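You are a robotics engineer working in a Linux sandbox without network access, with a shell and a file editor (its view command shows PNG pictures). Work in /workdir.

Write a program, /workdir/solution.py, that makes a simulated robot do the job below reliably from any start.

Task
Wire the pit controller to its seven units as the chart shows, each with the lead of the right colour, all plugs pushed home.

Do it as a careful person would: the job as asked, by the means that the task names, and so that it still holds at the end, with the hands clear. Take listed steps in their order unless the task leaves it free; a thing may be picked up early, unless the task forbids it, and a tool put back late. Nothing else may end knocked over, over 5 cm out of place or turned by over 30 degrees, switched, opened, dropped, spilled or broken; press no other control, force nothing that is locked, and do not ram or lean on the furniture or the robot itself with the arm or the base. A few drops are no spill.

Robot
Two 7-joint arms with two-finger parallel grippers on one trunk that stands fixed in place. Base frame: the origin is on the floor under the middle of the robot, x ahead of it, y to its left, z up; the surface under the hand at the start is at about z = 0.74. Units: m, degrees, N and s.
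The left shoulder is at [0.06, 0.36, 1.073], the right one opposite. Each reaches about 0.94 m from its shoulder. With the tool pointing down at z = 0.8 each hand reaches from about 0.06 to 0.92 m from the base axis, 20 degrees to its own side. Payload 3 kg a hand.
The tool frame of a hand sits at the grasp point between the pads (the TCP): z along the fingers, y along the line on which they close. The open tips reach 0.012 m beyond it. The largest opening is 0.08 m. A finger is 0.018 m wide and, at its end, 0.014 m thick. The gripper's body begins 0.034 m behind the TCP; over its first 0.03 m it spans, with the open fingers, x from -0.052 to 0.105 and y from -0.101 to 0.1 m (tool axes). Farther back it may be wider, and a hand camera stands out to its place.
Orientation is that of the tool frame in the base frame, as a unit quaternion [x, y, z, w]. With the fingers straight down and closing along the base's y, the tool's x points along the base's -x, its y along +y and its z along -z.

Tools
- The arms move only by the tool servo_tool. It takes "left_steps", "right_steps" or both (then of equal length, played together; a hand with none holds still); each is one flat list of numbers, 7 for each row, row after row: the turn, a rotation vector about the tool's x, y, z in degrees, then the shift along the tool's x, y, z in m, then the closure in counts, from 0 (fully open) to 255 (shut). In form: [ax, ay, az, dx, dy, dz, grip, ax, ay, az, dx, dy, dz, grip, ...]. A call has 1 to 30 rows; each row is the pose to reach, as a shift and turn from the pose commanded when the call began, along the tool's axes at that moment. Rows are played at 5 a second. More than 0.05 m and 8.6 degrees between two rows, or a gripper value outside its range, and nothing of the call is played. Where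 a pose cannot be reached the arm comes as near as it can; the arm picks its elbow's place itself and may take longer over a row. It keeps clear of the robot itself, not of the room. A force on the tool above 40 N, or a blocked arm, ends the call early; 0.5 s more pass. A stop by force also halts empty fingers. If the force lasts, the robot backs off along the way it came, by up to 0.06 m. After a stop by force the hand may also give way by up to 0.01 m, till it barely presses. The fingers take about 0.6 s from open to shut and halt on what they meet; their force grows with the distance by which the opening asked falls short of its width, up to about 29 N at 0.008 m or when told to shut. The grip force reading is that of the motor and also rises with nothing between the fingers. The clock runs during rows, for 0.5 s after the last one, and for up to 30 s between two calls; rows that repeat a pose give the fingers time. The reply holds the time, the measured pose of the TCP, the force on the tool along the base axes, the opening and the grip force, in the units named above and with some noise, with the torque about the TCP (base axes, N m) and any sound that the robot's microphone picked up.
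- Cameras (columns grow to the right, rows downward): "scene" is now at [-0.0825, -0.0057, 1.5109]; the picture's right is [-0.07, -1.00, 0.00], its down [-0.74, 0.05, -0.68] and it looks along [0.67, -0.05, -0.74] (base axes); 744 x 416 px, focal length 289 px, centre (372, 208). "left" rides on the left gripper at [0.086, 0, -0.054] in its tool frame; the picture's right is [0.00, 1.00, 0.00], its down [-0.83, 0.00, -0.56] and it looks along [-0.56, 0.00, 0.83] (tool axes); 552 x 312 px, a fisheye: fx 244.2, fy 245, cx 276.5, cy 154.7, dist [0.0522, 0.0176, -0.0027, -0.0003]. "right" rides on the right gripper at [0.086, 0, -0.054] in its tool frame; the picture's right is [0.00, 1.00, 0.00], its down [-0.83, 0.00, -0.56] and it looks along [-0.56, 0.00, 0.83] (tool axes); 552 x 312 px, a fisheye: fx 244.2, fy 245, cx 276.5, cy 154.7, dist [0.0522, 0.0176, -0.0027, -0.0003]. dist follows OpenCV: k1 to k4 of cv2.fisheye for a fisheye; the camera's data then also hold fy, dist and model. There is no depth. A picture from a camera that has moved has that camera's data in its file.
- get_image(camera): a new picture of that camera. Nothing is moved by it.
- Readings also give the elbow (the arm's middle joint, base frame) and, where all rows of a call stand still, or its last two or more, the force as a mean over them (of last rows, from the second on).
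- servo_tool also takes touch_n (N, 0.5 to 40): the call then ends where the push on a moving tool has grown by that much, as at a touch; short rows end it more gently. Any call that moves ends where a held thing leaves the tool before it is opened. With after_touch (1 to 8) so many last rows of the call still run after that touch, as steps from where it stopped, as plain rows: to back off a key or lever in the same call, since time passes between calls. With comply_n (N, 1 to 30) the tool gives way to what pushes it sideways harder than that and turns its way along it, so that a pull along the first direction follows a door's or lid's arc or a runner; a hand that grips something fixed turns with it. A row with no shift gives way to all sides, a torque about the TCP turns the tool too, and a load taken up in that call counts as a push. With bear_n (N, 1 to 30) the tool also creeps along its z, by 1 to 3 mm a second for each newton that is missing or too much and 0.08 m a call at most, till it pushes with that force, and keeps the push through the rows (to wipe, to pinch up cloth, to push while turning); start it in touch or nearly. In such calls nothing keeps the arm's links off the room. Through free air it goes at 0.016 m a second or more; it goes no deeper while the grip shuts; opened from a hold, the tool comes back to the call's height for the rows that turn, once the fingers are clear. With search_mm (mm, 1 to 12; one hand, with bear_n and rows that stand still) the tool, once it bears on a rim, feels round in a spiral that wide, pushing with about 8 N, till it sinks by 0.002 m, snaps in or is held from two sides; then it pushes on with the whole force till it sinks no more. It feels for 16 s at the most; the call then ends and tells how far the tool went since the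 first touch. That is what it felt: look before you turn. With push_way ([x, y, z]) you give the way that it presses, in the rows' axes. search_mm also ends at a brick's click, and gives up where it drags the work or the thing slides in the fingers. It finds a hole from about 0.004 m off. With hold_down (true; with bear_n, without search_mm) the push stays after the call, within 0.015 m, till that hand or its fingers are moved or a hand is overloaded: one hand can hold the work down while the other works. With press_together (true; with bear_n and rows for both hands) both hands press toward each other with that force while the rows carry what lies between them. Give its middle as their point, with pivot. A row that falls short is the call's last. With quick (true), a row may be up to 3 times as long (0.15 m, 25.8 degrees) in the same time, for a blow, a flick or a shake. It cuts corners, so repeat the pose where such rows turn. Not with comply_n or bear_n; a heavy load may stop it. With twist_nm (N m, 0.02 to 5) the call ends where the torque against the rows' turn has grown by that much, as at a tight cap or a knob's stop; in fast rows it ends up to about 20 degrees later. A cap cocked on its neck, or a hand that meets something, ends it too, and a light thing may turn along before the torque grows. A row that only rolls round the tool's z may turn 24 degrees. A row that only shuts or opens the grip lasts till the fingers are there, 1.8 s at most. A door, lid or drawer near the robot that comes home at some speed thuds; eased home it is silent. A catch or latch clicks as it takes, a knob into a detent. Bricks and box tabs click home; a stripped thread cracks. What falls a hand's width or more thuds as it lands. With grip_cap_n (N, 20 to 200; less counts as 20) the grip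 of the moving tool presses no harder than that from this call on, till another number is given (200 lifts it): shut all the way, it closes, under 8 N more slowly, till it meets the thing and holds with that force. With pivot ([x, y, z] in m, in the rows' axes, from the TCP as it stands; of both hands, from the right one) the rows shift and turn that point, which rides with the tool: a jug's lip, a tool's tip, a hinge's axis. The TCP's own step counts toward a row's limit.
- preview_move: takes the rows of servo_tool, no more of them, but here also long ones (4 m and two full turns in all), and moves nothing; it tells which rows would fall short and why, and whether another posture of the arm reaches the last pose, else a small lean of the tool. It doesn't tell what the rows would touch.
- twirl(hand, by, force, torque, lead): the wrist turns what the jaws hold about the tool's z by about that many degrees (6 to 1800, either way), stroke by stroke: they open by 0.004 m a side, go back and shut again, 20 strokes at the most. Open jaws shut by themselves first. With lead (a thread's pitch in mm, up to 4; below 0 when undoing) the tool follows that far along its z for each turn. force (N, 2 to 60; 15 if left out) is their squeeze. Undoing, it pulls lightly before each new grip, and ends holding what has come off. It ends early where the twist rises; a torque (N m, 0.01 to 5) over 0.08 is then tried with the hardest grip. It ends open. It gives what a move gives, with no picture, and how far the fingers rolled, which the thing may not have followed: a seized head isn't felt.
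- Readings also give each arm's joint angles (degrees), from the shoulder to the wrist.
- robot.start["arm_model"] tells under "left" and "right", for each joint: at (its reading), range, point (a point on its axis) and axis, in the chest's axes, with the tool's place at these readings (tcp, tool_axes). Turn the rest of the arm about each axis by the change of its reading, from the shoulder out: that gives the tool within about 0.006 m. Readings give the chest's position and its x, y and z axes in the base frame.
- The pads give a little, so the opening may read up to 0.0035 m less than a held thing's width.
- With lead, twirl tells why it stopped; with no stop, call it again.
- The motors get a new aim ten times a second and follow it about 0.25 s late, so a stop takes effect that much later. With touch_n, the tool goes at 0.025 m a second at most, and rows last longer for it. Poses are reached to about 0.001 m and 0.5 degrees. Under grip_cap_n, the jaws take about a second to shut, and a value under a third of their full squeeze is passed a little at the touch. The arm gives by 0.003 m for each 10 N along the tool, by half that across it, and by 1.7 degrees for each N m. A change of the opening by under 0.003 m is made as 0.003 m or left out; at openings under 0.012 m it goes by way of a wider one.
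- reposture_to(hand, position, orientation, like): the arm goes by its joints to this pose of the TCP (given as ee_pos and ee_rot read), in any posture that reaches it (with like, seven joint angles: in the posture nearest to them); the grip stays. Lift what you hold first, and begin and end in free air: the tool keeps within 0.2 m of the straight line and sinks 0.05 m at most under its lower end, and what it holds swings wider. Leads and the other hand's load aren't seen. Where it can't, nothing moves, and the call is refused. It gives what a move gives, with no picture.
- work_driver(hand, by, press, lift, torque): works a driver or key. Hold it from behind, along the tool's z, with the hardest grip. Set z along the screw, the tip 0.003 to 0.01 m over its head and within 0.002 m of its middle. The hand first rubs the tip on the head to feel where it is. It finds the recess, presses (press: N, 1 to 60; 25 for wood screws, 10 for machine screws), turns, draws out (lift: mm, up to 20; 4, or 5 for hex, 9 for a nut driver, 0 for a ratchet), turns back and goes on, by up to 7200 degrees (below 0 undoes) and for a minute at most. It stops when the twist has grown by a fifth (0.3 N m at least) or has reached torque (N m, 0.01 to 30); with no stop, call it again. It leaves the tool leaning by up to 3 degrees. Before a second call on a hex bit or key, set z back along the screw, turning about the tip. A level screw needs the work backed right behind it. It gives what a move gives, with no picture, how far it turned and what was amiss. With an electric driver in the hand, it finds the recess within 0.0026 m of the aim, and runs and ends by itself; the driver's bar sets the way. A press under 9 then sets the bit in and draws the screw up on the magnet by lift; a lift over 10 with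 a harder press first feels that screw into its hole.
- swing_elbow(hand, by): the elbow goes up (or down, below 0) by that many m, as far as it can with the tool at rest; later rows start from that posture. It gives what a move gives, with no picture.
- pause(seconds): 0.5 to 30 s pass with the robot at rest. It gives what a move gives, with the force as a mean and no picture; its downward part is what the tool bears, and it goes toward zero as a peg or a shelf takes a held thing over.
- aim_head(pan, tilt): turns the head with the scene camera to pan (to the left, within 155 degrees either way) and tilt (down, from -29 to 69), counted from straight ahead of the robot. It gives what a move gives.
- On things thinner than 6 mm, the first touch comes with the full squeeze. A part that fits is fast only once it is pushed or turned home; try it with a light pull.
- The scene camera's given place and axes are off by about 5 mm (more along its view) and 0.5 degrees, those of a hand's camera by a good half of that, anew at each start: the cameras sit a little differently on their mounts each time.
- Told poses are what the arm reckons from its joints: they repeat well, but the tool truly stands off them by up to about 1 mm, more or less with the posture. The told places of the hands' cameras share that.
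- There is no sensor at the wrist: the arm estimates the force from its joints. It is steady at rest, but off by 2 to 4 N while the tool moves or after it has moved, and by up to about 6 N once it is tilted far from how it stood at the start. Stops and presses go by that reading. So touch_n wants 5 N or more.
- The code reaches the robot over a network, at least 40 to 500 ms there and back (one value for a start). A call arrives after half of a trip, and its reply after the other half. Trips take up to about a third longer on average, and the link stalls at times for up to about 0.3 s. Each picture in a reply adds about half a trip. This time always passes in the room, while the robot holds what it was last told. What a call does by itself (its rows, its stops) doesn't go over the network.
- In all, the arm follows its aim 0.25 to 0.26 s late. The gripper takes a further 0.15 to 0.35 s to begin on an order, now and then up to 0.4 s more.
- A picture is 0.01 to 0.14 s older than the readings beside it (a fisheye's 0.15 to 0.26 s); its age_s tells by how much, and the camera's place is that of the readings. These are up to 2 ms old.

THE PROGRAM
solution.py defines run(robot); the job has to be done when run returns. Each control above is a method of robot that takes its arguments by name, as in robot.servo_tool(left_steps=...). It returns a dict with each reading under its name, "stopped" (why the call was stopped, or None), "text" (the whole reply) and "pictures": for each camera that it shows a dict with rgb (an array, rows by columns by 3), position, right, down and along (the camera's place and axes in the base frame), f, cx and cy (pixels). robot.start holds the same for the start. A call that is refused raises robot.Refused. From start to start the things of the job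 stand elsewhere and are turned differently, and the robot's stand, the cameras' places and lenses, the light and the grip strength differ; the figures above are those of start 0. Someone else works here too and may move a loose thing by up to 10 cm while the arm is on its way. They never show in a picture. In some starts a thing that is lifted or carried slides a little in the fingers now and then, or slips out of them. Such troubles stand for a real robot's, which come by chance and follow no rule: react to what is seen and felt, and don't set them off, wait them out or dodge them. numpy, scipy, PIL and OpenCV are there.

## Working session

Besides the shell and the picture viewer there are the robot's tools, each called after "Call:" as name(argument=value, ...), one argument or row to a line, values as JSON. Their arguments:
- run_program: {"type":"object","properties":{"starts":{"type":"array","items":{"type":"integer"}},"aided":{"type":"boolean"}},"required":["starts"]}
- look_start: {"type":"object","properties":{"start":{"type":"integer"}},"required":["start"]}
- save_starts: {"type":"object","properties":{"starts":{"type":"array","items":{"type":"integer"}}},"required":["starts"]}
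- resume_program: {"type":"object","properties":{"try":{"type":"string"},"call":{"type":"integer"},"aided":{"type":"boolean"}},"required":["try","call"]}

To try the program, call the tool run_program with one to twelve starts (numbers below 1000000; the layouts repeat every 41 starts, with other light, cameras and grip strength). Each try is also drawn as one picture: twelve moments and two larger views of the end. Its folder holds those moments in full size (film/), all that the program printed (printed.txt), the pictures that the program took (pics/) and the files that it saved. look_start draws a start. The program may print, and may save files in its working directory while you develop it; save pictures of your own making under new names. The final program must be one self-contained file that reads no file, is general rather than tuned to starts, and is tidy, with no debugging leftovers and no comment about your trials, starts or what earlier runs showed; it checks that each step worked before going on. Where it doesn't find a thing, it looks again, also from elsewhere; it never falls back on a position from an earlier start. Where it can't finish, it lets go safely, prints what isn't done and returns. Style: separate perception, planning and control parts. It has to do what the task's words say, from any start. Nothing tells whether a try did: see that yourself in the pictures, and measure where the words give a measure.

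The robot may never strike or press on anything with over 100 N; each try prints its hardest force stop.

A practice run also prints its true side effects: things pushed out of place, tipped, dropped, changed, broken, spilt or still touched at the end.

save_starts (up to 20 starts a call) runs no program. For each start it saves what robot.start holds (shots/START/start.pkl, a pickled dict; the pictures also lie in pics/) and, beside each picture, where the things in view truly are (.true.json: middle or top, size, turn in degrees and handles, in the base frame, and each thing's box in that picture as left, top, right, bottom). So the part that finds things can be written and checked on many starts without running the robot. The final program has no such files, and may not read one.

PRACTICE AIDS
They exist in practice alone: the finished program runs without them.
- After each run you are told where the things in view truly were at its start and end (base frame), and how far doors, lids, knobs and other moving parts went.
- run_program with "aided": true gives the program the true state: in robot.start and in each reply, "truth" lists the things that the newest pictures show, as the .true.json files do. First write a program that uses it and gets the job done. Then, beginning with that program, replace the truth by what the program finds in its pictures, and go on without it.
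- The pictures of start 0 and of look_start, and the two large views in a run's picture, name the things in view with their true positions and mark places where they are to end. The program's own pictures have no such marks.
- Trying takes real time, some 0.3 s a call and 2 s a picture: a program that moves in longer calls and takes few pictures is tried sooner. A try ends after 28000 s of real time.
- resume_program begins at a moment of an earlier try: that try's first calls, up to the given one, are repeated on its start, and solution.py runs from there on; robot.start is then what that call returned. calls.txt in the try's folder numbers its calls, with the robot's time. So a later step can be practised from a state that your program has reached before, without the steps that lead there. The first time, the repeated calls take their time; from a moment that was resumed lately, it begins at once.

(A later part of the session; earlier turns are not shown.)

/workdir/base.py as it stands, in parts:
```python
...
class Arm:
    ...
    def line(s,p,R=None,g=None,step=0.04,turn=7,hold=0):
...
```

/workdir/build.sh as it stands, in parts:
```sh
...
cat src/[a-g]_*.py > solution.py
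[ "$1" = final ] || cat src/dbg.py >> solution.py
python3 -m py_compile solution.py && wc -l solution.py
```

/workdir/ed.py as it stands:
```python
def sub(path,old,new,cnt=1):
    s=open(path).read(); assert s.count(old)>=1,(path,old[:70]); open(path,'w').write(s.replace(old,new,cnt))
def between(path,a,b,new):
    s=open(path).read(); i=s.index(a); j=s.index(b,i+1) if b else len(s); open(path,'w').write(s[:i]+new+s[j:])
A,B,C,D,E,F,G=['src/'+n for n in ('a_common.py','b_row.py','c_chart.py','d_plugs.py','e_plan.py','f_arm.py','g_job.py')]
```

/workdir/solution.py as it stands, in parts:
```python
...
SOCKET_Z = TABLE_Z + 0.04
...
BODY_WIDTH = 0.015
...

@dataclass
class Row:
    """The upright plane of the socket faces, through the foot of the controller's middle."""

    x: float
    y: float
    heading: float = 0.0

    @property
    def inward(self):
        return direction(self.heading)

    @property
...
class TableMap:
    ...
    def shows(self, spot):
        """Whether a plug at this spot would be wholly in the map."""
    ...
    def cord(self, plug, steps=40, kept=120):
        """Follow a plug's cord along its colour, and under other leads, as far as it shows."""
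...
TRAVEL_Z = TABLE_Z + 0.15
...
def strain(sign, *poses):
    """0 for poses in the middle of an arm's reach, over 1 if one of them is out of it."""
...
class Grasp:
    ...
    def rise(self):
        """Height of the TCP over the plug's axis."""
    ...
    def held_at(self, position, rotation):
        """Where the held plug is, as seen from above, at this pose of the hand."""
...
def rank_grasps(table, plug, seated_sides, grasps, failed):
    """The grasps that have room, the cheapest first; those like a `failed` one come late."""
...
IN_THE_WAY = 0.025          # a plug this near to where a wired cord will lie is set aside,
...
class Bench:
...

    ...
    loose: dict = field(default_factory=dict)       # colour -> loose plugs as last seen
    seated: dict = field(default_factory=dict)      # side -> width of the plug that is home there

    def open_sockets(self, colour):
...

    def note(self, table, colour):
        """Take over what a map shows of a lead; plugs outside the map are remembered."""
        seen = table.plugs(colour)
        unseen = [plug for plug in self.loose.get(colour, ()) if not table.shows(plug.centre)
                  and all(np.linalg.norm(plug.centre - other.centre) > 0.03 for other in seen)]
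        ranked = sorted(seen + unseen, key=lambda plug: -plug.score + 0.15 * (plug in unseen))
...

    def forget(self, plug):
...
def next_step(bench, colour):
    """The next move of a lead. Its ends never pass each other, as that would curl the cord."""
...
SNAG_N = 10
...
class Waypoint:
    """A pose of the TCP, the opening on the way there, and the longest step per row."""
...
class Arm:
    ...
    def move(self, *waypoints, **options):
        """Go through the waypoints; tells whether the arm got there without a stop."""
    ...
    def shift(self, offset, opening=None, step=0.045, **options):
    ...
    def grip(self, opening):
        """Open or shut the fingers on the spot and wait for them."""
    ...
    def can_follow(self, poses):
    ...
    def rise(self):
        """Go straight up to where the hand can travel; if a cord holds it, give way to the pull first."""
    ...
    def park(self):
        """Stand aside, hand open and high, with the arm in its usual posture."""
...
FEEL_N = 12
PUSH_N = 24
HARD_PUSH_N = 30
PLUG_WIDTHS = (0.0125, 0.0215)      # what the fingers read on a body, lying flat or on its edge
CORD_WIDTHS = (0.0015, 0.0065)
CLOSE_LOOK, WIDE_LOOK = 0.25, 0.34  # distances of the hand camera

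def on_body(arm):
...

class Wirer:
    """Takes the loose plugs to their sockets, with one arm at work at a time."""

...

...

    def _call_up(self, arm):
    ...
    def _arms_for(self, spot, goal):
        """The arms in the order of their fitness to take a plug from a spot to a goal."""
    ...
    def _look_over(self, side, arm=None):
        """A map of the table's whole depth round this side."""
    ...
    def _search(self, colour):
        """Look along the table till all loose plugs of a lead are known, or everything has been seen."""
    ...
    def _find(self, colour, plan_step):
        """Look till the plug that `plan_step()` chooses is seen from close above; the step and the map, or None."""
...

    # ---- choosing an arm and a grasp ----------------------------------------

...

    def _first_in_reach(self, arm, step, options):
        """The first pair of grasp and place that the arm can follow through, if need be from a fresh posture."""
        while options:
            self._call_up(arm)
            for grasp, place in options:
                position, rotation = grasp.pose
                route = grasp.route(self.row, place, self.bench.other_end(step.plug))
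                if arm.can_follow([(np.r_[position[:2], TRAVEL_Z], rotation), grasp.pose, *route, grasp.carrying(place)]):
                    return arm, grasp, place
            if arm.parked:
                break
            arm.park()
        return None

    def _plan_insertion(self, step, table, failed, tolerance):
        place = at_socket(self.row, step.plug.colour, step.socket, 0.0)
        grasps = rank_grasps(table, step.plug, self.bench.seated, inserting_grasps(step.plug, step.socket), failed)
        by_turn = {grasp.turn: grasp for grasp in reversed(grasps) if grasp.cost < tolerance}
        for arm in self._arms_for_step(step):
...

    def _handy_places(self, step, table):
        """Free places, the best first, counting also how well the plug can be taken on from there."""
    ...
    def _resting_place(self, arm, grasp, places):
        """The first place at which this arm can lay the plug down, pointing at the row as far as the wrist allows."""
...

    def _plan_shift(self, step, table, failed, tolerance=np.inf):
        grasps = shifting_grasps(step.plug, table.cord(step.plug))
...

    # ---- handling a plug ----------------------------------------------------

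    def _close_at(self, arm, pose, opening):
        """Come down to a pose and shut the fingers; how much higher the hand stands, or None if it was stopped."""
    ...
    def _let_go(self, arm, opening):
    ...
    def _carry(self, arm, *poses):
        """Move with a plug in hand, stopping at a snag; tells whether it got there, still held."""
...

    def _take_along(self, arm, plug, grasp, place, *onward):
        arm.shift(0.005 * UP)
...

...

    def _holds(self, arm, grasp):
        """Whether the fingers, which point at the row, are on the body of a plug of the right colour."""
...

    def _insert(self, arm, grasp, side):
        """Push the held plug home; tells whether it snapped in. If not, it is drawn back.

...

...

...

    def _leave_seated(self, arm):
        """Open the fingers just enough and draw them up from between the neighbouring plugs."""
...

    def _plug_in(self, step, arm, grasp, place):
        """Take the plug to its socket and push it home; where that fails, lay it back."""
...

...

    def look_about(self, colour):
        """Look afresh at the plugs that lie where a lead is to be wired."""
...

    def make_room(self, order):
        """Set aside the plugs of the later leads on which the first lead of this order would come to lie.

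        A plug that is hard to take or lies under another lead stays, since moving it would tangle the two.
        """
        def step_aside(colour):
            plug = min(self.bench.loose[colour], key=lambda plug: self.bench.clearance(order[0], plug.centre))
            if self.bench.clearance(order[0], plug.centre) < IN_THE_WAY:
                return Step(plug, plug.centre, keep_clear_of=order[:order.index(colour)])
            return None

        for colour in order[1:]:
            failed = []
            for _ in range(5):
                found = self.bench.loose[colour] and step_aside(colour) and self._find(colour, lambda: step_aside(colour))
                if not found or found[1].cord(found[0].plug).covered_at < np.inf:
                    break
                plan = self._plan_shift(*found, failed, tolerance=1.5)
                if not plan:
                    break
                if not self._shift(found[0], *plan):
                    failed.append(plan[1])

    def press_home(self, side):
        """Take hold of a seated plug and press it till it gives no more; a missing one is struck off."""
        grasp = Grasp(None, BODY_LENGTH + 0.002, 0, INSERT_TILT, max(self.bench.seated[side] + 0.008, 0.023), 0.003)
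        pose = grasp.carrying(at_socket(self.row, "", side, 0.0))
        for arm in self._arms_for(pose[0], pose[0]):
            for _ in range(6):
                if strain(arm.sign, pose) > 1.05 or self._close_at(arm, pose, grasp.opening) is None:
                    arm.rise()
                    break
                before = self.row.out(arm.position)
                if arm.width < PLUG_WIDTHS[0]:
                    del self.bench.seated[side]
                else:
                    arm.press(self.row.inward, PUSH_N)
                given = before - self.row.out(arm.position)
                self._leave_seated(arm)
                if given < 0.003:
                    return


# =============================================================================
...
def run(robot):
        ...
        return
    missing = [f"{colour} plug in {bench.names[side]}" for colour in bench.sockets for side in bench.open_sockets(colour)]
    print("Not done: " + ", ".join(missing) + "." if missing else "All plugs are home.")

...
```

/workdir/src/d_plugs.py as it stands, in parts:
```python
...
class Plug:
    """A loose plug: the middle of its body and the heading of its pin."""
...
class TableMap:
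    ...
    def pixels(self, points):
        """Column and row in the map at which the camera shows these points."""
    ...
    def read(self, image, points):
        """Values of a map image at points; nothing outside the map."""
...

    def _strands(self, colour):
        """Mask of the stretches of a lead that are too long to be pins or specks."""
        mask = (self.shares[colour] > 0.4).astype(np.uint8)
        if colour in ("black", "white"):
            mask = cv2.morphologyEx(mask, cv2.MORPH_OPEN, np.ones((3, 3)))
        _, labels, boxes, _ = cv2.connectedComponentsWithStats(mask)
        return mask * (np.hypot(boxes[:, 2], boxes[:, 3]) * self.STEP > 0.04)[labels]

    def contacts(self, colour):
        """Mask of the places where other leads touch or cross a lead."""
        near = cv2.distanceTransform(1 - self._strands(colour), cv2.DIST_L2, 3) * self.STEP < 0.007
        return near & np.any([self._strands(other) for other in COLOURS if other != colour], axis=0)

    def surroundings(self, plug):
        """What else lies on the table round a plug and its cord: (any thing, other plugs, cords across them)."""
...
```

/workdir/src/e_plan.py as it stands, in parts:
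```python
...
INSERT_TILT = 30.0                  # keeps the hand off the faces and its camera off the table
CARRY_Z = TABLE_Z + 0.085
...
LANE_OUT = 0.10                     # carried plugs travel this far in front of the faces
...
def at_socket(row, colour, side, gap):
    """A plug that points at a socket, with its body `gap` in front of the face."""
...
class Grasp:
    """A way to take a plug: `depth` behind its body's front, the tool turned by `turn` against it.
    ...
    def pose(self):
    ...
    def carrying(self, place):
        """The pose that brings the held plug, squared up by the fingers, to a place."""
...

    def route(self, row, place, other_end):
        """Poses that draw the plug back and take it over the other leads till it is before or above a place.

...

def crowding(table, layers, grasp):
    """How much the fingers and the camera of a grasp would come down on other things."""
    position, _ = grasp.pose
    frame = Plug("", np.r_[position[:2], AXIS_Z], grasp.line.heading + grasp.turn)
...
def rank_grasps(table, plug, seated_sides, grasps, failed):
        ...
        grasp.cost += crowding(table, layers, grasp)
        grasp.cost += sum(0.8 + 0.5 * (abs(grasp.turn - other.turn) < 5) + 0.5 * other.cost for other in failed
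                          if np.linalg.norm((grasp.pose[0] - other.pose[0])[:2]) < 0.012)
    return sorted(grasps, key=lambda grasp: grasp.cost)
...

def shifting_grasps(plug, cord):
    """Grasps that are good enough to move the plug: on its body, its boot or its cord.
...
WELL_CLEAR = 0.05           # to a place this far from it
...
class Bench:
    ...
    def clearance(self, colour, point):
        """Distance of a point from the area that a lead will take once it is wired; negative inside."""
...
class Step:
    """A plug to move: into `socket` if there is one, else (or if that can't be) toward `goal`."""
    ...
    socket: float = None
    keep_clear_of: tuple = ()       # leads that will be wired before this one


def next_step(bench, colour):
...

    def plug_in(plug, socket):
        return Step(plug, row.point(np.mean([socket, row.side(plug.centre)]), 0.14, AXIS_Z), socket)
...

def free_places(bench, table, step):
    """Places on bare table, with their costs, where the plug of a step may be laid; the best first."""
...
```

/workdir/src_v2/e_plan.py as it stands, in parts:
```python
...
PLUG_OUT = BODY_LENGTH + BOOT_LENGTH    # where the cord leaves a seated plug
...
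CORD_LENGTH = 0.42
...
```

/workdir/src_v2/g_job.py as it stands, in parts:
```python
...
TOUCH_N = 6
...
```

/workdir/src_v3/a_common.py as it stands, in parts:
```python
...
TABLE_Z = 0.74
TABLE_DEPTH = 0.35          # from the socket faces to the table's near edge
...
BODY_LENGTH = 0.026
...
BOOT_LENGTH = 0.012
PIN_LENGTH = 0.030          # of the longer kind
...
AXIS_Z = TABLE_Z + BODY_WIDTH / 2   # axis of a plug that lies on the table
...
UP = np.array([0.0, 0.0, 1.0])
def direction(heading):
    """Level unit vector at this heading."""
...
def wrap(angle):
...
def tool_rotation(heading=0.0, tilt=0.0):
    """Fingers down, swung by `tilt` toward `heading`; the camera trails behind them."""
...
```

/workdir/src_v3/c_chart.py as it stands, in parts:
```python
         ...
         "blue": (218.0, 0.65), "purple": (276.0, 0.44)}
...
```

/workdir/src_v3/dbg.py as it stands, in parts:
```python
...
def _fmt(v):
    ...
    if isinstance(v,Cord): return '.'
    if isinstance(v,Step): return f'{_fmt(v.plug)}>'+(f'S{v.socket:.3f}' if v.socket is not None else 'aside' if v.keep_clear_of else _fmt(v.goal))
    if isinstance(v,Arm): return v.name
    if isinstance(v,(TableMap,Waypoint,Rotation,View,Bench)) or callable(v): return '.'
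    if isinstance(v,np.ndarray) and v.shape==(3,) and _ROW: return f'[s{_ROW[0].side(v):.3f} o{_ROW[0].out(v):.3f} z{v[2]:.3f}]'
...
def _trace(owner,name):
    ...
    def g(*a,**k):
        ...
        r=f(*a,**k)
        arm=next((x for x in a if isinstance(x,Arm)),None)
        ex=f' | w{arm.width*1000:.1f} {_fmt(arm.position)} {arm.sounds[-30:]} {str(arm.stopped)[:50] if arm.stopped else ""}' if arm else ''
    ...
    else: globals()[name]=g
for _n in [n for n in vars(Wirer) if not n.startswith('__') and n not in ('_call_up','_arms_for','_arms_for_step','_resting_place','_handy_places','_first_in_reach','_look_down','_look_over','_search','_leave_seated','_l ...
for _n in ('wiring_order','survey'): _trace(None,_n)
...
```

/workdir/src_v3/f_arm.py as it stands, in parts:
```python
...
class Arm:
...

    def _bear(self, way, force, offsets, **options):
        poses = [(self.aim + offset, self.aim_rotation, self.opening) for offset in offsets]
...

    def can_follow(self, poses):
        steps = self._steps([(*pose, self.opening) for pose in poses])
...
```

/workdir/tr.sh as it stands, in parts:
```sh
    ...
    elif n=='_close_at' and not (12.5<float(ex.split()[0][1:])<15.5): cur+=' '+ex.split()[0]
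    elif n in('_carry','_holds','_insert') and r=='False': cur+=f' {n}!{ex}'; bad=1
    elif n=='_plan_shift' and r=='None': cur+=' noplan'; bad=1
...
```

View /workdir/v/m0.png

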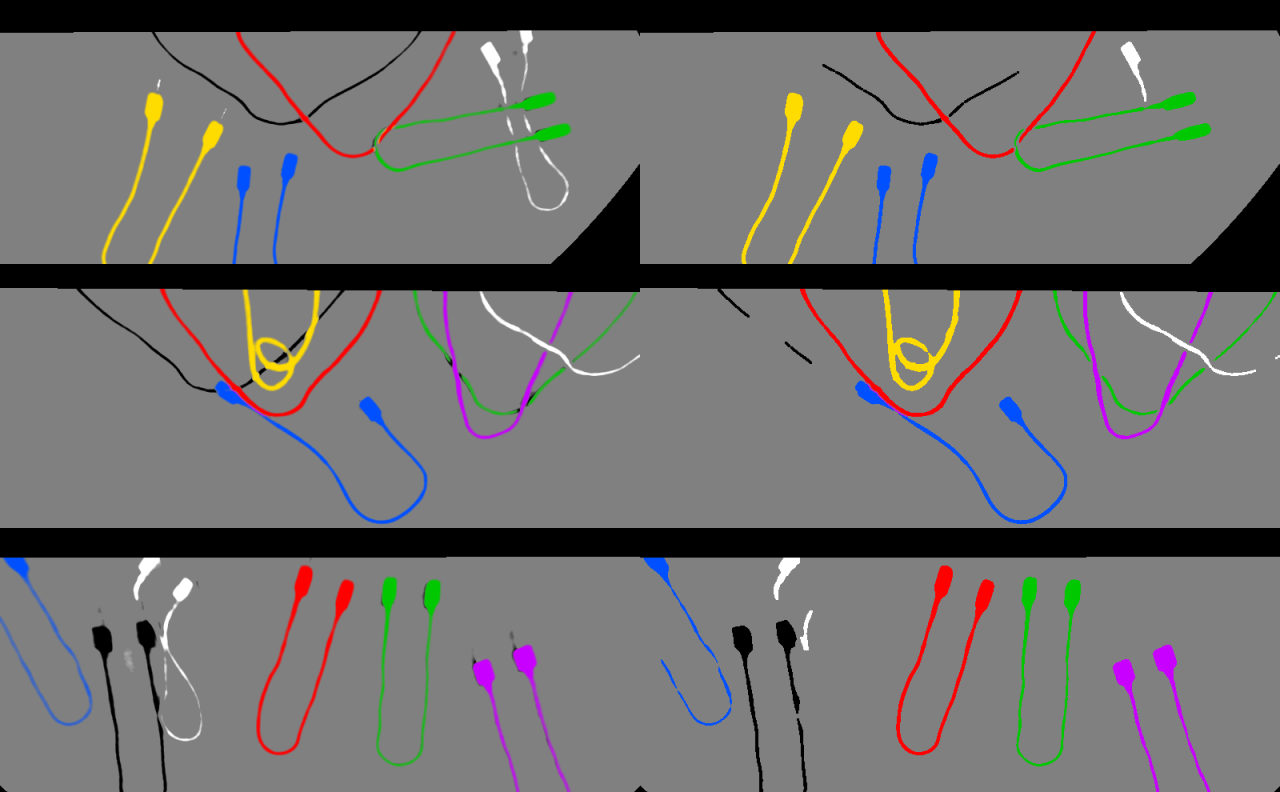

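```bash
cd /workdir && python3 - <<'E'
from ed import *
between(D,'    def _strands(self','    def surroundings','''    def _strands(self, colour):
        """Mask, a little widened, of the stretches of a lead that are too long to be pins or shadows."""
        mask = cv2.dilate((self.shares[colour] > 0.2).astype(np.uint8), np.ones((7, 7)))
        _, labels, boxes, _ = cv2.connectedComponentsWithStats(mask)
        return mask * (np.hypot(boxes[:, 2], boxes[:, 3]) * self.STEP > 0.07)[labels]

    def contacts(self, colour):
        """Mask of the places where other leads touch or cross a lead."""
        return self._strands(colour) & np.any([self._strands(other) for other in COLOURS if other != colour], axis=0)

''')
sub('t11.py','im[x]=','im[x>0]=')
E
python3 t11.py $(for s in 44 50 78; do for k in 35 180 400; do echo 012_start$s:$k; done; done)
```

```text
0.006081581115722656
```

View /workdir/v/m0.png

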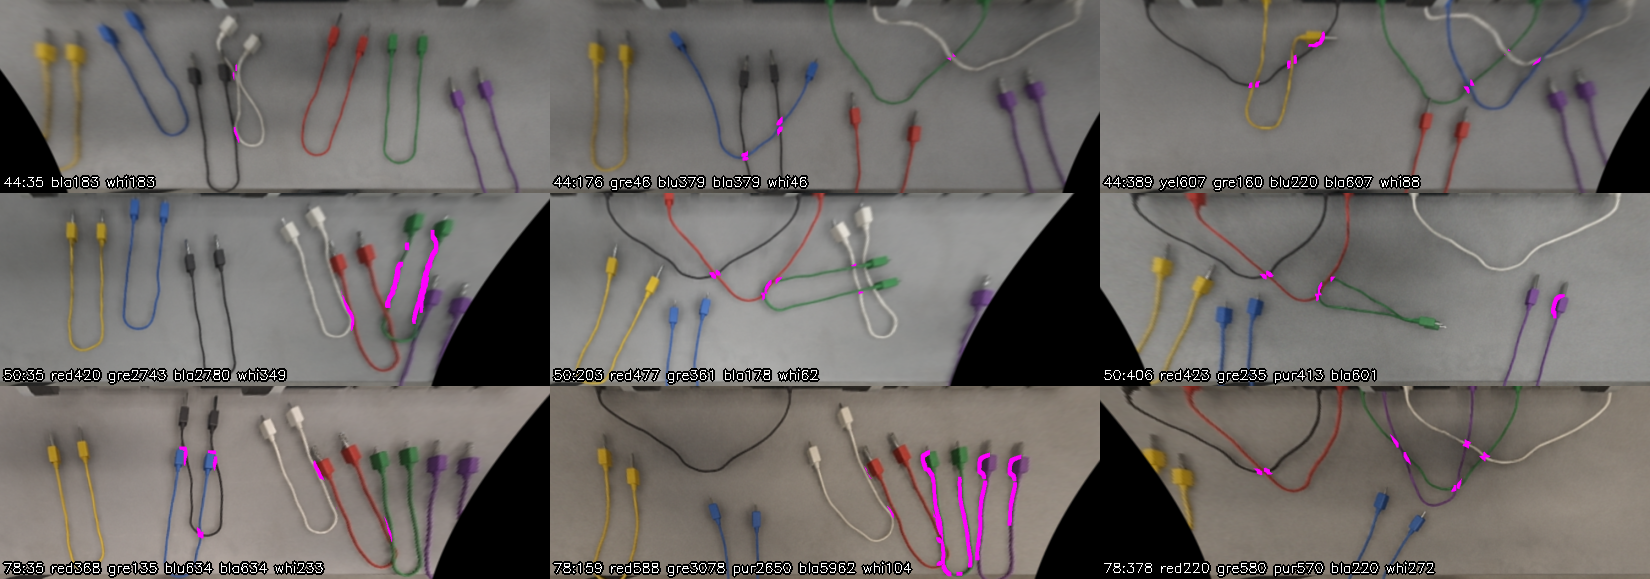

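```bash
cd /workdir && python3 - <<'E'
from ed import *
between(D,'    def _strands(self','    def surroundings','''    def touches_others(self, colour):
        """Whether a lead touches or crosses another one. Pins, shadows and the dark rims of cords don't count."""
        def widened(share):
            return cv2.dilate((share > 0.2).astype(np.uint8), np.ones((7, 7)))

        def strands(name):
            rims = widened(sum(self.shares[tint] for tint in TINTS)) * (name == "black")
            _, labels, boxes, _ = cv2.connectedComponentsWithStats(widened(self.shares[name] - rims))
            return (labels > 0) & (np.hypot(boxes[:, 2], boxes[:, 3]) * self.STEP > 0.07)[labels]

        own = strands(colour)
        return any((own & strands(other)).any() for other in COLOURS if other != colour)

    def is_propped(self, plug):
        """Whether another lead passes beneath a plug, which then doesn't lie level."""
        others = sum(self.shares[colour] for colour in COLOURS if colour != plug.colour)
        along = np.arange(-BODY_LENGTH / 2 - BOOT_LENGTH, BODY_LENGTH / 2 + 0.02, 0.001)
        flanks = (plug.point(*np.meshgrid(along, way * np.arange(0.011, 0.019, 0.001))) for way in (-1, 1))
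        return all(self.read(others, flank).max(axis=1).min() > 0.5 for flank in flanks)

''')

# ---- planning
sub(E,'''    keep_clear_of: tuple = ()       # leads that will be wired before this one
''','''    keep_clear_of: tuple = ()       # leads that will be wired before this one
    landing: np.ndarray = None      # where the other plug is to come down if the whole lead is lifted
''')
sub(E,'''    def plug_in(plug, socket):''','''    def plug_in(plug, socket):''')
between(E,"def free_places",None,'''def lifting_step(bench, colour, attempt):
    """The step that lifts a whole lead by one plug and lays it before its sockets; the plugs take turns."""
    row, plugs = bench.row, sorted(bench.loose[colour], key=lambda plug: bench.row.side(plug.centre))
    middle = np.mean(bench.sockets[colour])
    outermost = max(range(len(plugs)), key=lambda index: row.out(plugs[index].centre) + 0.1 * index)
    index = (outermost + attempt) % len(plugs)
    half_span = 0.13 if index else -0.13
    return Step(plugs[index], row.point(middle + half_span, 0.11, AXIS_Z),
                landing=row.point(middle - half_span, 0.10, AXIS_Z))


def table_places(row, colour):
    for side, out in itertools.product(np.arange(-0.55, 0.551, 0.0125), np.arange(0.09, 0.28, 0.015)):
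        yield Plug(colour, row.point(side, out, AXIS_Z), row.heading)


def landing_spot(table, step):
    """Bare table, near the spot that a step asks for, where a hanging plug may be set down."""
    free = table.bare + table.shares[step.plug.colour]
    footprint = np.meshgrid(np.arange(-0.06, 0.04, 0.004), np.arange(-0.04, 0.0401, 0.002))
    places = [place for place in table_places(table.row, "") if np.linalg.norm(place.centre - step.landing) < 0.13]
    return min(places, key=lambda place: 5 * np.linalg.norm(place.centre - step.landing)
               - 15 * table.read(free, place.point(*footprint)).mean()).centre


def free_places(bench, table, step):
    """Places on bare table, with their costs, where the plug of a step may be laid; the best first."""
    row, plug, lifted = bench.row, step.plug, step.landing is not None
    other_end = step.landing if lifted else bench.other_end(plug)
    own_side = row.side(step.goal if lifted else plug.centre) if step.socket is None else step.socket
    way = np.sign(own_side - row.side(other_end))
    reach = 0.33 if lifted else max(0.33, np.linalg.norm(plug.centre - other_end))
    own = np.linalg.norm(np.indices(table.bare.shape).T - table.pixels(plug.centre)[::-1], axis=-1).T < 45
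    taken = 1 - table.bare - np.where(own | lifted, table.shares[plug.colour],
                                      0.9 * (table.shares[plug.colour] - table.bodies[plug.colour]))
    footprint = np.meshgrid(np.arange(-0.034, 0.038, 0.004), np.arange(-0.032, 0.0321, 0.002))
    places = []
    for place in table_places(row, plug.colour):
        side, out = row.side(place.centre), row.out(place.centre)
        detour = np.hypot(2 * (side - row.side(step.goal)), out - row.out(step.goal))
        if (detour > 0.6 or np.linalg.norm(place.centre - other_end) > reach
                or (way and way * (side - row.side(other_end)) < (0.15 if lifted else 0.04))):
            continue
        cost = 5 * detour + 15 * max(0.99 - table.read(1 - taken, place.point(*footprint)).mean(), 0)
        if step.keep_clear_of:
            # Straight outward, and not so far past the other plug that the cord would buckle.
            cost += 30 * max(WELL_CLEAR - min(bench.clearance(colour, place.centre) for colour in step.keep_clear_of), 0)
            cost += 40 * max(out - row.out(other_end) - 0.13, 0) + 40 * max(abs(side - own_side) - 0.04, 0)
        places.append((cost, place))
    return sorted(places, key=lambda pair: pair[0])


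# =============================================================================
# Planning: the way of a carried plug
# =============================================================================

HANGING_LENGTH = CORD_LENGTH + PLUG_OUT + PIN_LENGTH


def low_route(row, grasp, place, other_end):
    """Poses that draw a plug back and take it over the other leads till it is before or above a place.

    The way is as high as its length makes worthwhile and the cord to `other_end` allows. A plug
    that dangles from the fingers is brought a little too far, so that lowering it draws it straight.
    """
    (start, rotation), (end, end_rotation) = grasp.pose, grasp.carrying(place)
    height = max(CARRY_Z, TABLE_Z + 0.9 * grasp.slack)
    back = (0.02 + 0.4 * grasp.slack) * (abs(wrap(grasp.line.heading - row.heading)) < 70)
    drawn = start - back * direction(grasp.line.heading) + (0.012 + 0.4 * grasp.slack) * UP
    end = end + 0.3 * grasp.slack * direction(place.heading)
    first, last = (row.point(row.side(point), max(row.out(point), 0.07), height) for point in (drawn, end))
    turn = (end_rotation * rotation.inv()).as_rotvec()
    poses = [(drawn, rotation), (first, rotation)]
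    for part in (0.2, 0.5, 0.8):
        point = first + part * (last - first)
        allowed = TABLE_Z + np.sqrt(max((0.32 - grasp.slack) ** 2 - np.sum((point - other_end)[:2] ** 2), 0.0))
        lift = np.clip(min(allowed - height, np.linalg.norm(last - first) - 0.08), 0.0, 0.12)
        upright = Rotation.from_euler("Y", grasp.tilt * lift / 0.16, degrees=True)
        poses.append((row.point(row.side(point), max(row.out(point), LANE_OUT), height + lift),
                      Rotation.from_rotvec(turn * min(2 * part, 1)) * rotation * upright))
    return poses + [(last, end_rotation)]


def hanging_route(row, grasp, place, landing):
    """Poses that lift a lead by one end till it hangs free, set its other plug down and lay the cord in a bow."""
    start, side, end = row.side(grasp.pose[0]), row.side(landing), row.side(place.centre)
    out, length = row.out(landing) - BODY_LENGTH / 2 - PIN_LENGTH, HANGING_LENGTH - grasp.slack
    bow = min(out + 0.19, TABLE_DEPTH - 0.05)
    way = [(start, 0.15, 0.2, 20), (start, 0.17, length + 0.09, 50), (side, out + 0.02, length + 0.09, 50),
           (side, out, length, 50), (side, out + 0.03, length - 0.04, 50),
           (side + 0.15 * (end - side), bow - 0.04, length - 0.12, 50),
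           (side + 0.7 * (end - side), bow, 0.2, 20), (end, row.out(place.centre) + 0.03, 0.07, grasp.tilt)]
    return [low_route(row, grasp, place, landing)[0],
            *((row.point(side, out, TABLE_Z + height), tool_rotation(row.heading, tilt)) for side, out, height, tilt in way)]


def route(bench, step, grasp, place):
    if step.landing is None:
        return low_route(bench.row, grasp, place, bench.other_end(step.plug))
    return hanging_route(bench.row, grasp, place, step.landing)
''')
between(E,"\n    def route(self","\n\ndef crowding","")
sub(E,'''        grasp.cost += sum(0.8 + 0.5 * (abs(grasp.turn - other.turn) < 5) + 0.5 * other.cost for other in failed
''','''        grasp.cost += sum(0.8 + 0.5 * (abs(grasp.turn - other.turn) < 5) + 0.5 * min(other.cost, 2) for other in failed
''')
sub(E,'''def shifting_grasps(plug, cord):''','''def seated_grasp(row, colour, side, width):
    """The grasp on a plug that sits in a socket."""
    return Grasp(at_socket(row, colour, side, 0.0), BODY_LENGTH + 0.002, 0, INSERT_TILT, max(width + 0.008, 0.023), 0.003)


def shifting_grasps(plug, cord):''')

# ---- arm
between(F,"    def _bear(self","    def can_follow",'''    def _bear(self, way, force, poses, **options):
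        way = [float(v) for v in self.aim_rotation.inv().apply(way)]
        self._play([(*pose, self.opening) for pose in poses], bear_n=force, push_way=way, **options)
        self._aim_here()

    def feel_in(self, way, force, search_mm):
        """Bear along a level direction and feel round for a hole."""
        self._bear(way, force, [(self.aim, self.aim_rotation)] * 5, search_mm=search_mm)

    def swing_about(self, way, pivot, rotation):
        """Bear lightly along a level direction while the hand turns about a point to a new orientation."""
        turn = (rotation * self.aim_rotation.inv()).as_rotvec()
        turns = [Rotation.from_rotvec(part * turn) for part in np.linspace(0.2, 1, 5)]
        self._bear(way, TOUCH_N, [(pivot + part.apply(self.aim - pivot), part * self.aim_rotation) for part in turns])

    def press(self, way, force, wiggle=0.0):
        """Press along a level direction, aiming as much lower as the arm gives upward under that force."""
        angles = np.arange(22 if wiggle else 8) * np.pi / 4
        circle = np.outer(np.cos(angles), np.cross(UP, way)) + np.outer(np.sin(angles), UP)
        circle[-2:] = 0
        give = UPWARD_GIVE * force * np.sign(way @ self.rotation.apply(UP)) * UP
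        self._bear(way, force, [(self.aim + offset, self.aim_rotation) for offset in wiggle * circle - give])

''')
E
grep -n "score" src/e_plan.py src/g_job.py | cut -c1-150
```

```text
src/e_plan.py:208:        ranked = sorted(seen + unseen, key=lambda plug: -plug.score + 0.15 * (plug in unseen))
src/g_job.py:15:        row, score = locate_controller(View(robot.get_image(camera="scene")["pictures"]["scene"]))
src/g_job.py:16:        if score > 0.55:
src/g_job.py:57:                                  key=lambda plugs: sum(plug.score for plug in plugs))
```

```bash
cd /workdir && python3 - <<'E'
from ed import *
between(E,"def lifting_step","def table_places",'''def lifting_step(bench, colour, turn):
    """The step that lifts a whole lead by one plug and lays it before its sockets; the plugs take turns."""
    row, middle = bench.row, np.mean(bench.sockets[colour])
    plugs = sorted(bench.loose[colour], key=lambda plug: row.side(plug.centre))
    half_span = 0.13 if turn % 2 else -0.13
    return Step(plugs[turn % len(plugs)], row.point(middle + half_span, 0.11, AXIS_Z),
                landing=row.point(middle - half_span, 0.10, AXIS_Z))


''')
sub(E,'''    seated: dict = field(default_factory=dict)      # side -> width of the plug that is home there
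''','''    seated: dict = field(default_factory=dict)      # side -> width of the plug that sits there
    jammed: set = field(default_factory=set)        # sides where that plug is stuck short of home
''')
sub(G,'''class Wirer:''','''@dataclass
class Plan:
    """How a step is carried out: by which arm and grasp, to which place and along which poses."""

    step: Step
    arm: Arm
    grasp: Grasp
    place: Plug
    route: list


class Wirer:''')
sub(G,'''    # ---- choosing an arm and a grasp''','''    def _touches_others(self, colour):
        self._search(colour)
        sides = [self.row.side(plug.centre) for plug in self.bench.loose[colour]]
        return bool(sides) and self._look_over(np.mean(sides)).touches_others(colour)

    # ---- choosing an arm and a grasp''')
between(G,"    def _first_in_reach","    def _plan_insertion",'''    def _first_in_reach(self, arm, step, options):
        """A plan from the first grasp and place that the arm can follow through, if need be from a fresh posture."""
        while options:
            self._call_up(arm)
            for grasp, place in options:
                (position, rotation), way = grasp.pose, route(self.bench, step, grasp, place)
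                if arm.can_follow([(np.r_[position[:2], TRAVEL_Z], rotation), grasp.pose, *way, grasp.carrying(place)]):
                    return Plan(step, arm, grasp, place, way)
            if arm.parked:
                break
            arm.park()
        return None

''')
sub(G,'''        by_turn = {''','''        tolerance -= 1.5 * table.is_propped(step.plug)
        by_turn = {''')
between(G,"    def _plan_shift","    # ---- handling a plug",'''    def _plan_move(self, step, grasps):
        """A plan that takes a plug by one of these grasps, the first ones rather, to a place on the table."""
        arms = self._arms_for(step.plug.centre, step.goal)
        lifted = step.landing is not None
        table = self._look_over(self.row.side((step.goal + step.landing) / 2 if lifted else step.goal), arms[0])
        if lifted:
            step = replace(step, landing=landing_spot(table, step))
        places = self._handy_places(step, table)
        for limit, arm in itertools.product((grasps[0].cost + 1, np.inf), arms):
            options = ((grasp, self._resting_place(arm, grasp, places))
                       for grasp in grasps if grasp.cost < limit and strain(arm.sign, grasp.pose) < 1)
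            plan = self._first_in_reach(arm, step, list(itertools.islice((pair for pair in options if pair[1]), 12)))
            if plan:
                return plan
        return None

    def _plan_shift(self, step, table, failed, tolerance):
        grasps = shifting_grasps(step.plug, table.cord(step.plug))
        grasps = [grasp for grasp in rank_grasps(table, step.plug, self.bench.seated, grasps, failed)
                  if grasp.cost < tolerance and (step.landing is None or not grasp.reversed)]
        return self._plan_move(step, grasps) if grasps else None

''')
between(G,"    def _take_along","    def _holds",'''    def _take_along(self, plan, *onward):
        plan.arm.shift(0.005 * UP)
        return self._carry(plan.arm, *plan.route, *onward)

    def _put_down(self, plan, pose=None):
        """Lower the held plug to the table and let go: at this pose of the hand if it can be, else right below it."""
        arm, grasp = plan.arm, plan.grasp
        low = AXIS_Z + grasp.rise + 0.001
        if pose and arm.width > CORD_WIDTHS[0]:
            arm.move(Waypoint(np.r_[pose[0][:2], low], pose[1], step=0.005), touch_n=TOUCH_N)
        if arm.aim[2] > low + 0.012 and arm.width > CORD_WIDTHS[0]:
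            arm.shift((low - arm.aim[2]) * UP, step=0.01, touch_n=TOUCH_N)
        self.bench.moved(plan.step.plug, grasp.held_at(arm.position, arm.rotation))
        self._let_go(arm, grasp.opening)

    def _put_back(self, plan):
        """Lay the held plug where it was, which slackens a snagged cord."""
        arm, (position, rotation) = plan.arm, plan.grasp.pose
        height = min(max(arm.aim[2], position[2] + np.linalg.norm(arm.aim - position)), CARRY_Z)
        middle = (arm.aim + position) / 2
        middle = self.row.point(self.row.side(middle), max(self.row.out(middle), 0.07), max(middle[2], height))
        back = arm.width > CORD_WIDTHS[0] and self._carry(arm, (middle, arm.aim_rotation), (np.r_[position[:2], height], rotation))
        self._put_down(plan, plan.grasp.pose if back else None)

''')
between(G,"    def _insert(self","    def _leave_seated",'''    def _gap(self, arm, grasp):
        """Distance between the faces and the body of the held plug."""
        return self.row.out(arm.position) - grasp.depth

    def _work_home(self, arm, grasp, side):
        """Press a plug whose pin has found the socket; tells whether it snapped in.

        A plug that is tipped in the fingers enters with the hand too high or too low, and then
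        jams; swinging the hand about the socket levels it.
        """
        inward = self.row.inward
        tipped = np.degrees((arm.position[2] - SOCKET_Z - grasp.rise) / self.row.out(arm.position))
        swings = [0.8 * tipped * (abs(tipped) > 2), *(tipped + np.copysign(3, tipped) * np.array([0, 1, -1, 2, -2]))]
        for attempt, swing in enumerate(np.clip(swings, -10, 10)):
            if "snap" in arm.sounds or not on_body(arm) or self._gap(arm, grasp) < -0.003:
                break
            if swing:
                arm.swing_about(inward, self.row.point(side), tool_rotation(self.row.heading, grasp.tilt + swing))
            arm.press(inward, HARD_PUSH_N if attempt else PUSH_N, wiggle=0.0015 if attempt else 0.0)
        return "snap" in arm.sounds

    def _draw_out(self, arm, grasp):
        """Pull the held plug out of its socket; tells whether the hand is well back."""
        for wiggle in (0.0, 0.002):
            arm.press(-self.row.inward, HARD_PUSH_N, wiggle)
            if self._gap(arm, grasp) > PIN_LENGTH + 0.005:
                return True
        return False

    def _insert(self, arm, grasp, side):
        """Push the held plug home, or else draw it back; tells whether it stays in the socket."""
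        inward = self.row.inward
        home, rotation = grasp.carrying(at_socket(self.row, "", side, 0.0))
        arm.sounds = ""
        arm.move(Waypoint(home + 0.002 * inward, rotation, step=0.004), touch_n=5)
        at_touch = self._gap(arm, grasp)
        if on_body(arm):
            arm.feel_in(inward, FEEL_N, search_mm=6)
        entered = self._gap(arm, grasp) < max(at_touch - 0.0015, 0.008)
        for _ in range(3):
            if entered and self._work_home(arm, grasp, side):
                return True
            if self._draw_out(arm, grasp):
                return False
            arm.grip(arm.width + 0.008)
            arm.move(Waypoint(home - self._gap(arm, grasp) * inward, rotation, step=0.002), touch_n=SNAG_N)
            arm.grip(0.0)
            entered = True
        self.bench.jammed.add(side)
        return True

''')
between(G,"    def _plug_in","    def look_about",'''    def _plug_in(self, plan):
        """Take the plug to its socket and push it home; where that fails, lay it back."""
        arm, grasp, side = plan.arm, plan.grasp, plan.step.socket
        raised = self._close_at(arm, grasp.pose, grasp.opening)
        if raised is None or not on_body(arm):
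            self._let_go(arm, grasp.opening)
            return False
        on_edge = max(arm.width - BODY_WIDTH, 0.0) / 2
        held = replace(grasp, clearance=grasp.clearance + raised * (raised > 0.0012) - on_edge)
        ready = held.carrying(at_socket(self.row, "", side, PIN_LENGTH + 0.008))
        if self._take_along(plan, ready, ready) and self._holds(arm, held) and self._insert(arm, held, side):
            self.bench.seated[side] = arm.width
            self.bench.forget(plan.step.plug)
            self._leave_seated(arm)
            return True
        self._put_back(plan)
        return False

    def _shift(self, plan):
        """Move a plug to another place on the table; tells whether it got there."""
        arm, grasp = plan.arm, plan.grasp
        widest = CORD_WIDTHS[1] if grasp.slack else PLUG_WIDTHS[1]
        if self._close_at(arm, grasp.pose, grasp.opening) is None or not CORD_WIDTHS[0] < arm.width < widest:
            self._let_go(arm, grasp.opening)
            return False
        if not self._take_along(plan):
            self._put_back(plan)
            return False
        self._put_down(plan, grasp.carrying(plan.place))
        return True

    def _unplug(self, colour, side):
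        """Take a plug out of its socket again and lay it in front of it."""
        grasp = seated_grasp(self.row, colour, side, self.bench.seated[side])
        plan = self._plan_move(Step(grasp.line, self.row.point(side, 0.13, AXIS_Z)), [grasp])
        if not plan:
            return
        arm = plan.arm
        if self._close_at(arm, grasp.pose, grasp.opening) is None:
            arm.rise()
        elif self._draw_out(arm, grasp) and on_body(arm):
            del self.bench.seated[side]
            self.bench.jammed.discard(side)
            self._put_down(plan, grasp.carrying(plan.place) if self._carry(arm, *plan.route[1:]) else None)
        else:
            self._leave_seated(arm)

    # ---- the steps of the job -----------------------------------------------

    def _lift_free(self, colour, first_turn):
        """Lift a lead till it hangs clear of all others and lay it on top, out of its socket if need be."""
        for side in set(self.bench.sockets[colour]) & set(self.bench.seated):
            self._unplug(colour, side)
        failed = []
        for turn, tolerance in enumerate((1.2, 1.2, 2.5, 2.5, HARDEST_GRASP, HARDEST_GRASP), first_turn):
            if len(self.bench.open_sockets(colour)) < 2:
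                return
            found = self._find(colour, lambda: lifting_step(self.bench, colour, turn))
            plan = found and self._plan_shift(*found, failed, tolerance)
            if plan and self._shift(plan):
                self.bench.note(self._look_over(np.mean(self.bench.sockets[colour])), colour, afresh=True)
                return
            if plan:
                failed.append(plan.grasp)

    def _plug_in_ends(self, colour, tries=10):
        """Bring the loose plugs of a lead home, moving them on the table first where they lie badly."""
        failed, shifts, setbacks = [], 0, 0
        for _ in range(tries):
            found = self.bench.open_sockets(colour) and self._find(colour, lambda: next_step(self.bench, colour))
            if not found or setbacks == 3:
                return
            step, table = found
            plan = step.socket is not None and self._plan_insertion(step, table, failed, 1.2 + shifts)
            if plan and self._plug_in(plan):
                failed, shifts, setbacks = [], 0, 0
                continue
            if plan:
                setbacks += 1
            else:
                plan = self._plan_shift(step, table, failed, HARDEST_GRASP)
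                if not plan:
                    return
                moved = self._shift(plan)
                shifts += moved and step.socket is not None
                setbacks += not moved
            failed.append(plan.grasp)

    def wire(self, colour):
        """Get both plugs of a lead home; tells whether they are. A tangled or stubborn lead is lifted free first."""
        for attempt in range(3):
            if attempt or self._touches_others(colour):
                self._lift_free(colour, attempt)
            self._plug_in_ends(colour)
            if not self.bench.open_sockets(colour):
                return True
        return False

''')
between(G,"    def make_room","    def press_home",'''    def make_room(self, order):
        """Set aside the plugs of the later leads on which the first lead of this order would come to lie.

        A plug that is hard to take or lies within a wired lead stays, since moving it would tangle the two.
        """
        bench = self.bench
        wired = [colour for colour in bench.sockets if not bench.open_sockets(colour)]

        def step_aside(colour):
            plug = min(bench.loose[colour], key=lambda plug: bench.clearance(order[0], plug.centre))
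            if (bench.clearance(order[0], plug.centre) < IN_THE_WAY
                    and all(bench.clearance(other, plug.centre) > -0.015 for other in wired)):
                return Step(plug, plug.centre, keep_clear_of=order[:order.index(colour)])
            return None

        for colour in order[1:]:
            failed = []
            for _ in range(5):
                found = bench.loose[colour] and step_aside(colour) and self._find(colour, lambda: step_aside(colour))
                plan = found and self._plan_shift(*found, failed, tolerance=1.5)
                if not plan:
                    break
                if not self._shift(plan):
                    failed.append(plan.grasp)

''')
between(G,"    def press_home","\n\n# ====",'''    def press_home(self, side):
        """Take hold of a seated plug and press it till it gives no more; a missing one is struck off."""
        grasp = seated_grasp(self.row, "", side, self.bench.seated[side])
        for arm in self._arms_for(grasp.pose[0], grasp.pose[0]):
            for _ in range(6):
                if strain(arm.sign, grasp.pose) > 1.05 or self._close_at(arm, grasp.pose, grasp.opening) is None:
                    arm.rise()
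                    break
                before, arm.sounds = self._gap(arm, grasp), ""
                if arm.width < PLUG_WIDTHS[0]:
                    del self.bench.seated[side]
                else:
                    arm.press(self.row.inward, PUSH_N)
                if "snap" in arm.sounds or side not in self.bench.seated:
                    self.bench.jammed.discard(side)
                given = before - self._gap(arm, grasp)
                self._leave_seated(arm)
                if given < 0.003:
                    return
''')
sub(G,'''CLOSE_LOOK, WIDE_LOOK''','''HARDEST_GRASP = 4.5                 # cost above which a grasp isn't tried
CLOSE_LOOK, WIDE_LOOK''')
sub(G,'''for side in bench.open_sockets(colour)]
    print''','''for side in bench.sockets[colour]
               if side not in bench.seated or side in bench.jammed]
    print''')
sub(G,'''for colour in bench.sockets for side in bench.sockets[colour]
               if''','''for colour, sides in bench.sockets.items() for side in sides
               if''')
sub(E,'''    def note(self, table, colour):
        """Take over what a map shows of a lead; plugs outside the map are remembered."""''','''    def note(self, table, colour, afresh=False):
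        """Take over what a map shows of a lead; plugs outside the map are remembered, unless it was moved as a whole."""''')
sub(E,"if not table.shows(plug.centre)\n","if not (afresh or table.shows(plug.centre))\n")
# debug tracing
s=open('src/dbg.py').read()
s=s.replace("    if isinstance(v,Arm): return v.name","    if isinstance(v,Arm): return v.name\n    if isinstance(v,Plan): return f'{_fmt(v.step)} {v.arm.name} {_fmt(v.grasp)} {_fmt(v.place)}'")
s=s.replace("else 'aside' if v.keep_clear_of","else 'LIFT' if v.landing is not None else 'aside' if v.keep_clear_of")
s=s.replace("arm=next((x for x in a if isinstance(x,Arm)),None)","arm=next((x.arm if isinstance(x,Plan) else x for x in a if isinstance(x,(Arm,Plan))),None)")
s=s.replace("'_take_along')]","'_take_along','_gap','_plan_move')]")
open('src/dbg.py','w').write(s)
s=open('tr.sh').read()
s=s.replace("elif n in('_carry','_holds','_insert') and r=='False'","elif n=='_unplug': out.append((1,f'{a} UNPLUG {args}{cur}')); cur=''\n    elif n in('_carry','_holds','_insert','_draw_out') and r=='False'")
open('tr.sh','w').write(s)
E
./build.sh && python3 -m pyflakes solution.py 2>/dev/null | head
```

```text
1827 solution.py
```

Call:
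run_program(
  starts=[91,96,118],
)

```text
start 91: the program ran to its end; ended at 1771 s after 671 calls; force stops 2, the hardest at 40 N; side effects: none; picture: runs/017_start91/film.png
truly, at the start (base frame, m): black lead middle [0.53, 0.033, 0.743]; black plug middle [0.658, 0.081, 0.747], turned -81.0 degrees; black plug middle [0.667, 0.028, 0.747], turned -81.0 degrees; red lead middle [0.539, -0.256, 0.744]; red plug middle [0.657, -0.186, 0.747], turned -71.0 degrees; red plug middle [0.675, -0.237, 0.747], turned -72.0 degrees; yellow lead middle [0.579, 0.27, 0.743]; yellow plug middle [0.714, 0.294, 0.747], turned -91.0 degrees; yellow plug middle [0.713, 0.24, 0.747], turned -91.0 degrees; purple lead middle [0.459, -0.353, 0.742]; purple plug middle [0.595, -0.362, 0.747], turned -105.0 degrees; purple plug middle [0.581, -0.414, 0.747], turned -105.0 degrees; green lead middle [0.595, -0.324, 0.744]; green plug middle [0.723, -0.328, 0.747], turned -102.0 degrees; green plug middle [0.713, -0.38, 0.747], turned -105.0 degrees; blue lead middle [0.62, 0.166, 0.743]
truly, at the end (base frame, m): black lead middle [0.672, 0.154, 0.758]; black plug middle [0.771, 0.31, 0.78], turned -90.0 degrees; black plug middle [0.771, -0.003, 0.78], turned -91.0 degrees; red lead middle [0.662, 0.072, 0.762]; red plug middle [0.771, 0.21, 0.78], turned 146.0 degrees; red plug middle [0.771, -0.039, 0.78], turned -90.0 degrees; yellow lead middle [0.64, 0.07, 0.759]; yellow plug middle [0.771, 0.115, 0.78], turned -90.0 degrees; yellow plug middle [0.771, 0.033, 0.78], turned -91.0 degrees; purple lead middle [0.642, -0.186, 0.759]; purple plug middle [0.771, -0.111, 0.78], turned -91.0 degrees; purple plug middle [0.771, -0.255, 0.78],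 turned -90.0 degrees; green lead middle [0.658, -0.2, 0.757]; green plug middle [0.763, -0.075, 0.78], turned -91.0 degrees; green plug middle [0.763, -0.33, 0.78], turned -90.0 degrees; blue lead middle [0.651, -0.293, 0.761]
All plugs are home.

start 96: the program ran to its end; ended at 1796 s after 661 calls; force stops 0; side effects: none; picture: runs/017_start96/film.png
truly, at the start (base frame, m): black lead middle [0.468, 0.075, 0.743]; black plug middle [0.584, 0.148, 0.747], turned -69.0 degrees; black plug middle [0.603, 0.097, 0.747], turned -69.0 degrees; red lead middle [0.463, -0.157, 0.745]; red plug middle [0.57, -0.07, 0.747], turned -62.0 degrees; red plug middle [0.594, -0.118, 0.747], turned -63.0 degrees; yellow lead middle [0.503, 0.454, 0.743]; yellow plug middle [0.64, 0.457, 0.747], turned -100.0 degrees; yellow plug middle [0.631, 0.404, 0.747], turned -100.0 degrees; purple lead middle [0.484, -0.257, 0.743]; purple plug middle [0.614, -0.288, 0.747], turned -112.0 degrees; purple plug middle [0.596, -0.339, 0.747], turned -116.0 degrees; green lead middle [0.449, -0.137, 0.745]; green plug middle [0.57, -0.164, 0.748], turned 85.0 degrees; green plug middle [0.547, -0.21, 0.747], turned 44.0 degrees; blue lead middle [0.51, 0.279, 0.743]
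truly, at the end (base frame, m): black lead middle [0.586, 0.273, 0.776]; black plug middle [0.671, 0.41, 0.78], turned -90.0 degrees; black plug middle [0.671, 0.097, 0.78], turned -90.0 degrees; red lead middle [0.555, 0.183, 0.76]; red plug middle [0.671, 0.31, 0.78], turned -90.0 degrees; red plug middle [0.671, 0.061, 0.78], turned -91.0 degrees; yellow lead middle [0.55, 0.203, 0.762]; yellow plug middle [0.671, 0.215, 0.78], turned -90.0 degrees; yellow plug middle [0.671, 0.133, 0.78], turned -90.0 degrees; purple lead middle [0.543, -0.084, 0.758]; purple plug middle [0.671, -0.011, 0.78], turned -91.0 degrees; purple plug middle [0.671, -0.155, 0.78], turned -90.0 degrees; green lead middle [0.561, -0.106, 0.76]; green plug middle [0.663, 0.025, 0.78], turned -90.0 degrees; green plug middle [0.663, -0.23, 0.78], turned -91.0 degrees; blue lead middle [0.551, -0.192, 0.759]
All plugs are home.

start 118: the program ran to its end; ended at 122 s after 101 calls; force stops 0; side effects: none; picture: runs/017_start118/film.png
truly, at the start (base frame, m): black lead middle [0.455, 0.044, 0.743]; black plug middle [0.572, 0.116, 0.747], turned -70.0 degrees; black plug middle [0.59, 0.065, 0.747], turned -70.0 degrees; red lead middle [0.425, -0.206, 0.743]; red plug middle [0.539, -0.135, 0.747], turned -67.0 degrees; red plug middle [0.562, -0.184, 0.747], turned -71.0 degrees; yellow lead middle [0.477, 0.281, 0.744]; yellow plug middle [0.604, 0.331, 0.747], turned -80.0 degrees; yellow plug middle [0.613, 0.278, 0.748], turned -85.0 degrees; purple lead middle [0.396, -0.418, 0.743]; purple plug middle [0.513, -0.346, 0.747], turned -67.0 degrees; purple plug middle [0.526, -0.389, 0.747], turned -71.0 degrees; green lead middle [0.447, -0.291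, 0.743]; green plug middle [0.564, -0.238, 0.747], turned -76.0 degrees; green plug middle [0.576, -0.29, 0.747], turned -81.0 degrees; blue lead middle [0.499, 0.247, 0.745]
truly, at the end (base frame, m): black lead middle [0.455, 0.044, 0.743]; black plug middle [0.572, 0.116, 0.747], turned -70.0 degrees; black plug middle [0.59, 0.065, 0.747], turned -70.0 degrees; red lead middle [0.425, -0.206, 0.743]; red plug middle [0.539, -0.135, 0.747], turned -67.0 degrees; red plug middle [0.562, -0.184, 0.747], turned -71.0 degrees; yellow lead middle [0.477, 0.281, 0.744]; yellow plug middle [0.604, 0.331, 0.747], turned -80.0 degrees; yellow plug middle [0.613, 0.278, 0.748], turned -85.0 degrees; purple lead middle [0.396, -0.418, 0.743]; purple plug middle [0.513, -0.346, 0.747], turned -67.0 degrees; purple plug middle [0.526, -0.389, 0.747], turned -71.0 degrees; green lead middle [0.447, -0.291, 0.743]; green plug middle [0.564, -0.238, 0.747], turned -76.0 degrees; green plug middle [0.576, -0.29, 0.747], turned -81.0 degrees; blue lead middle [0.499, 0.247, 0.745]
Stopped: the sockets or the chart could not be made out
Not done: no lead is wired.
```

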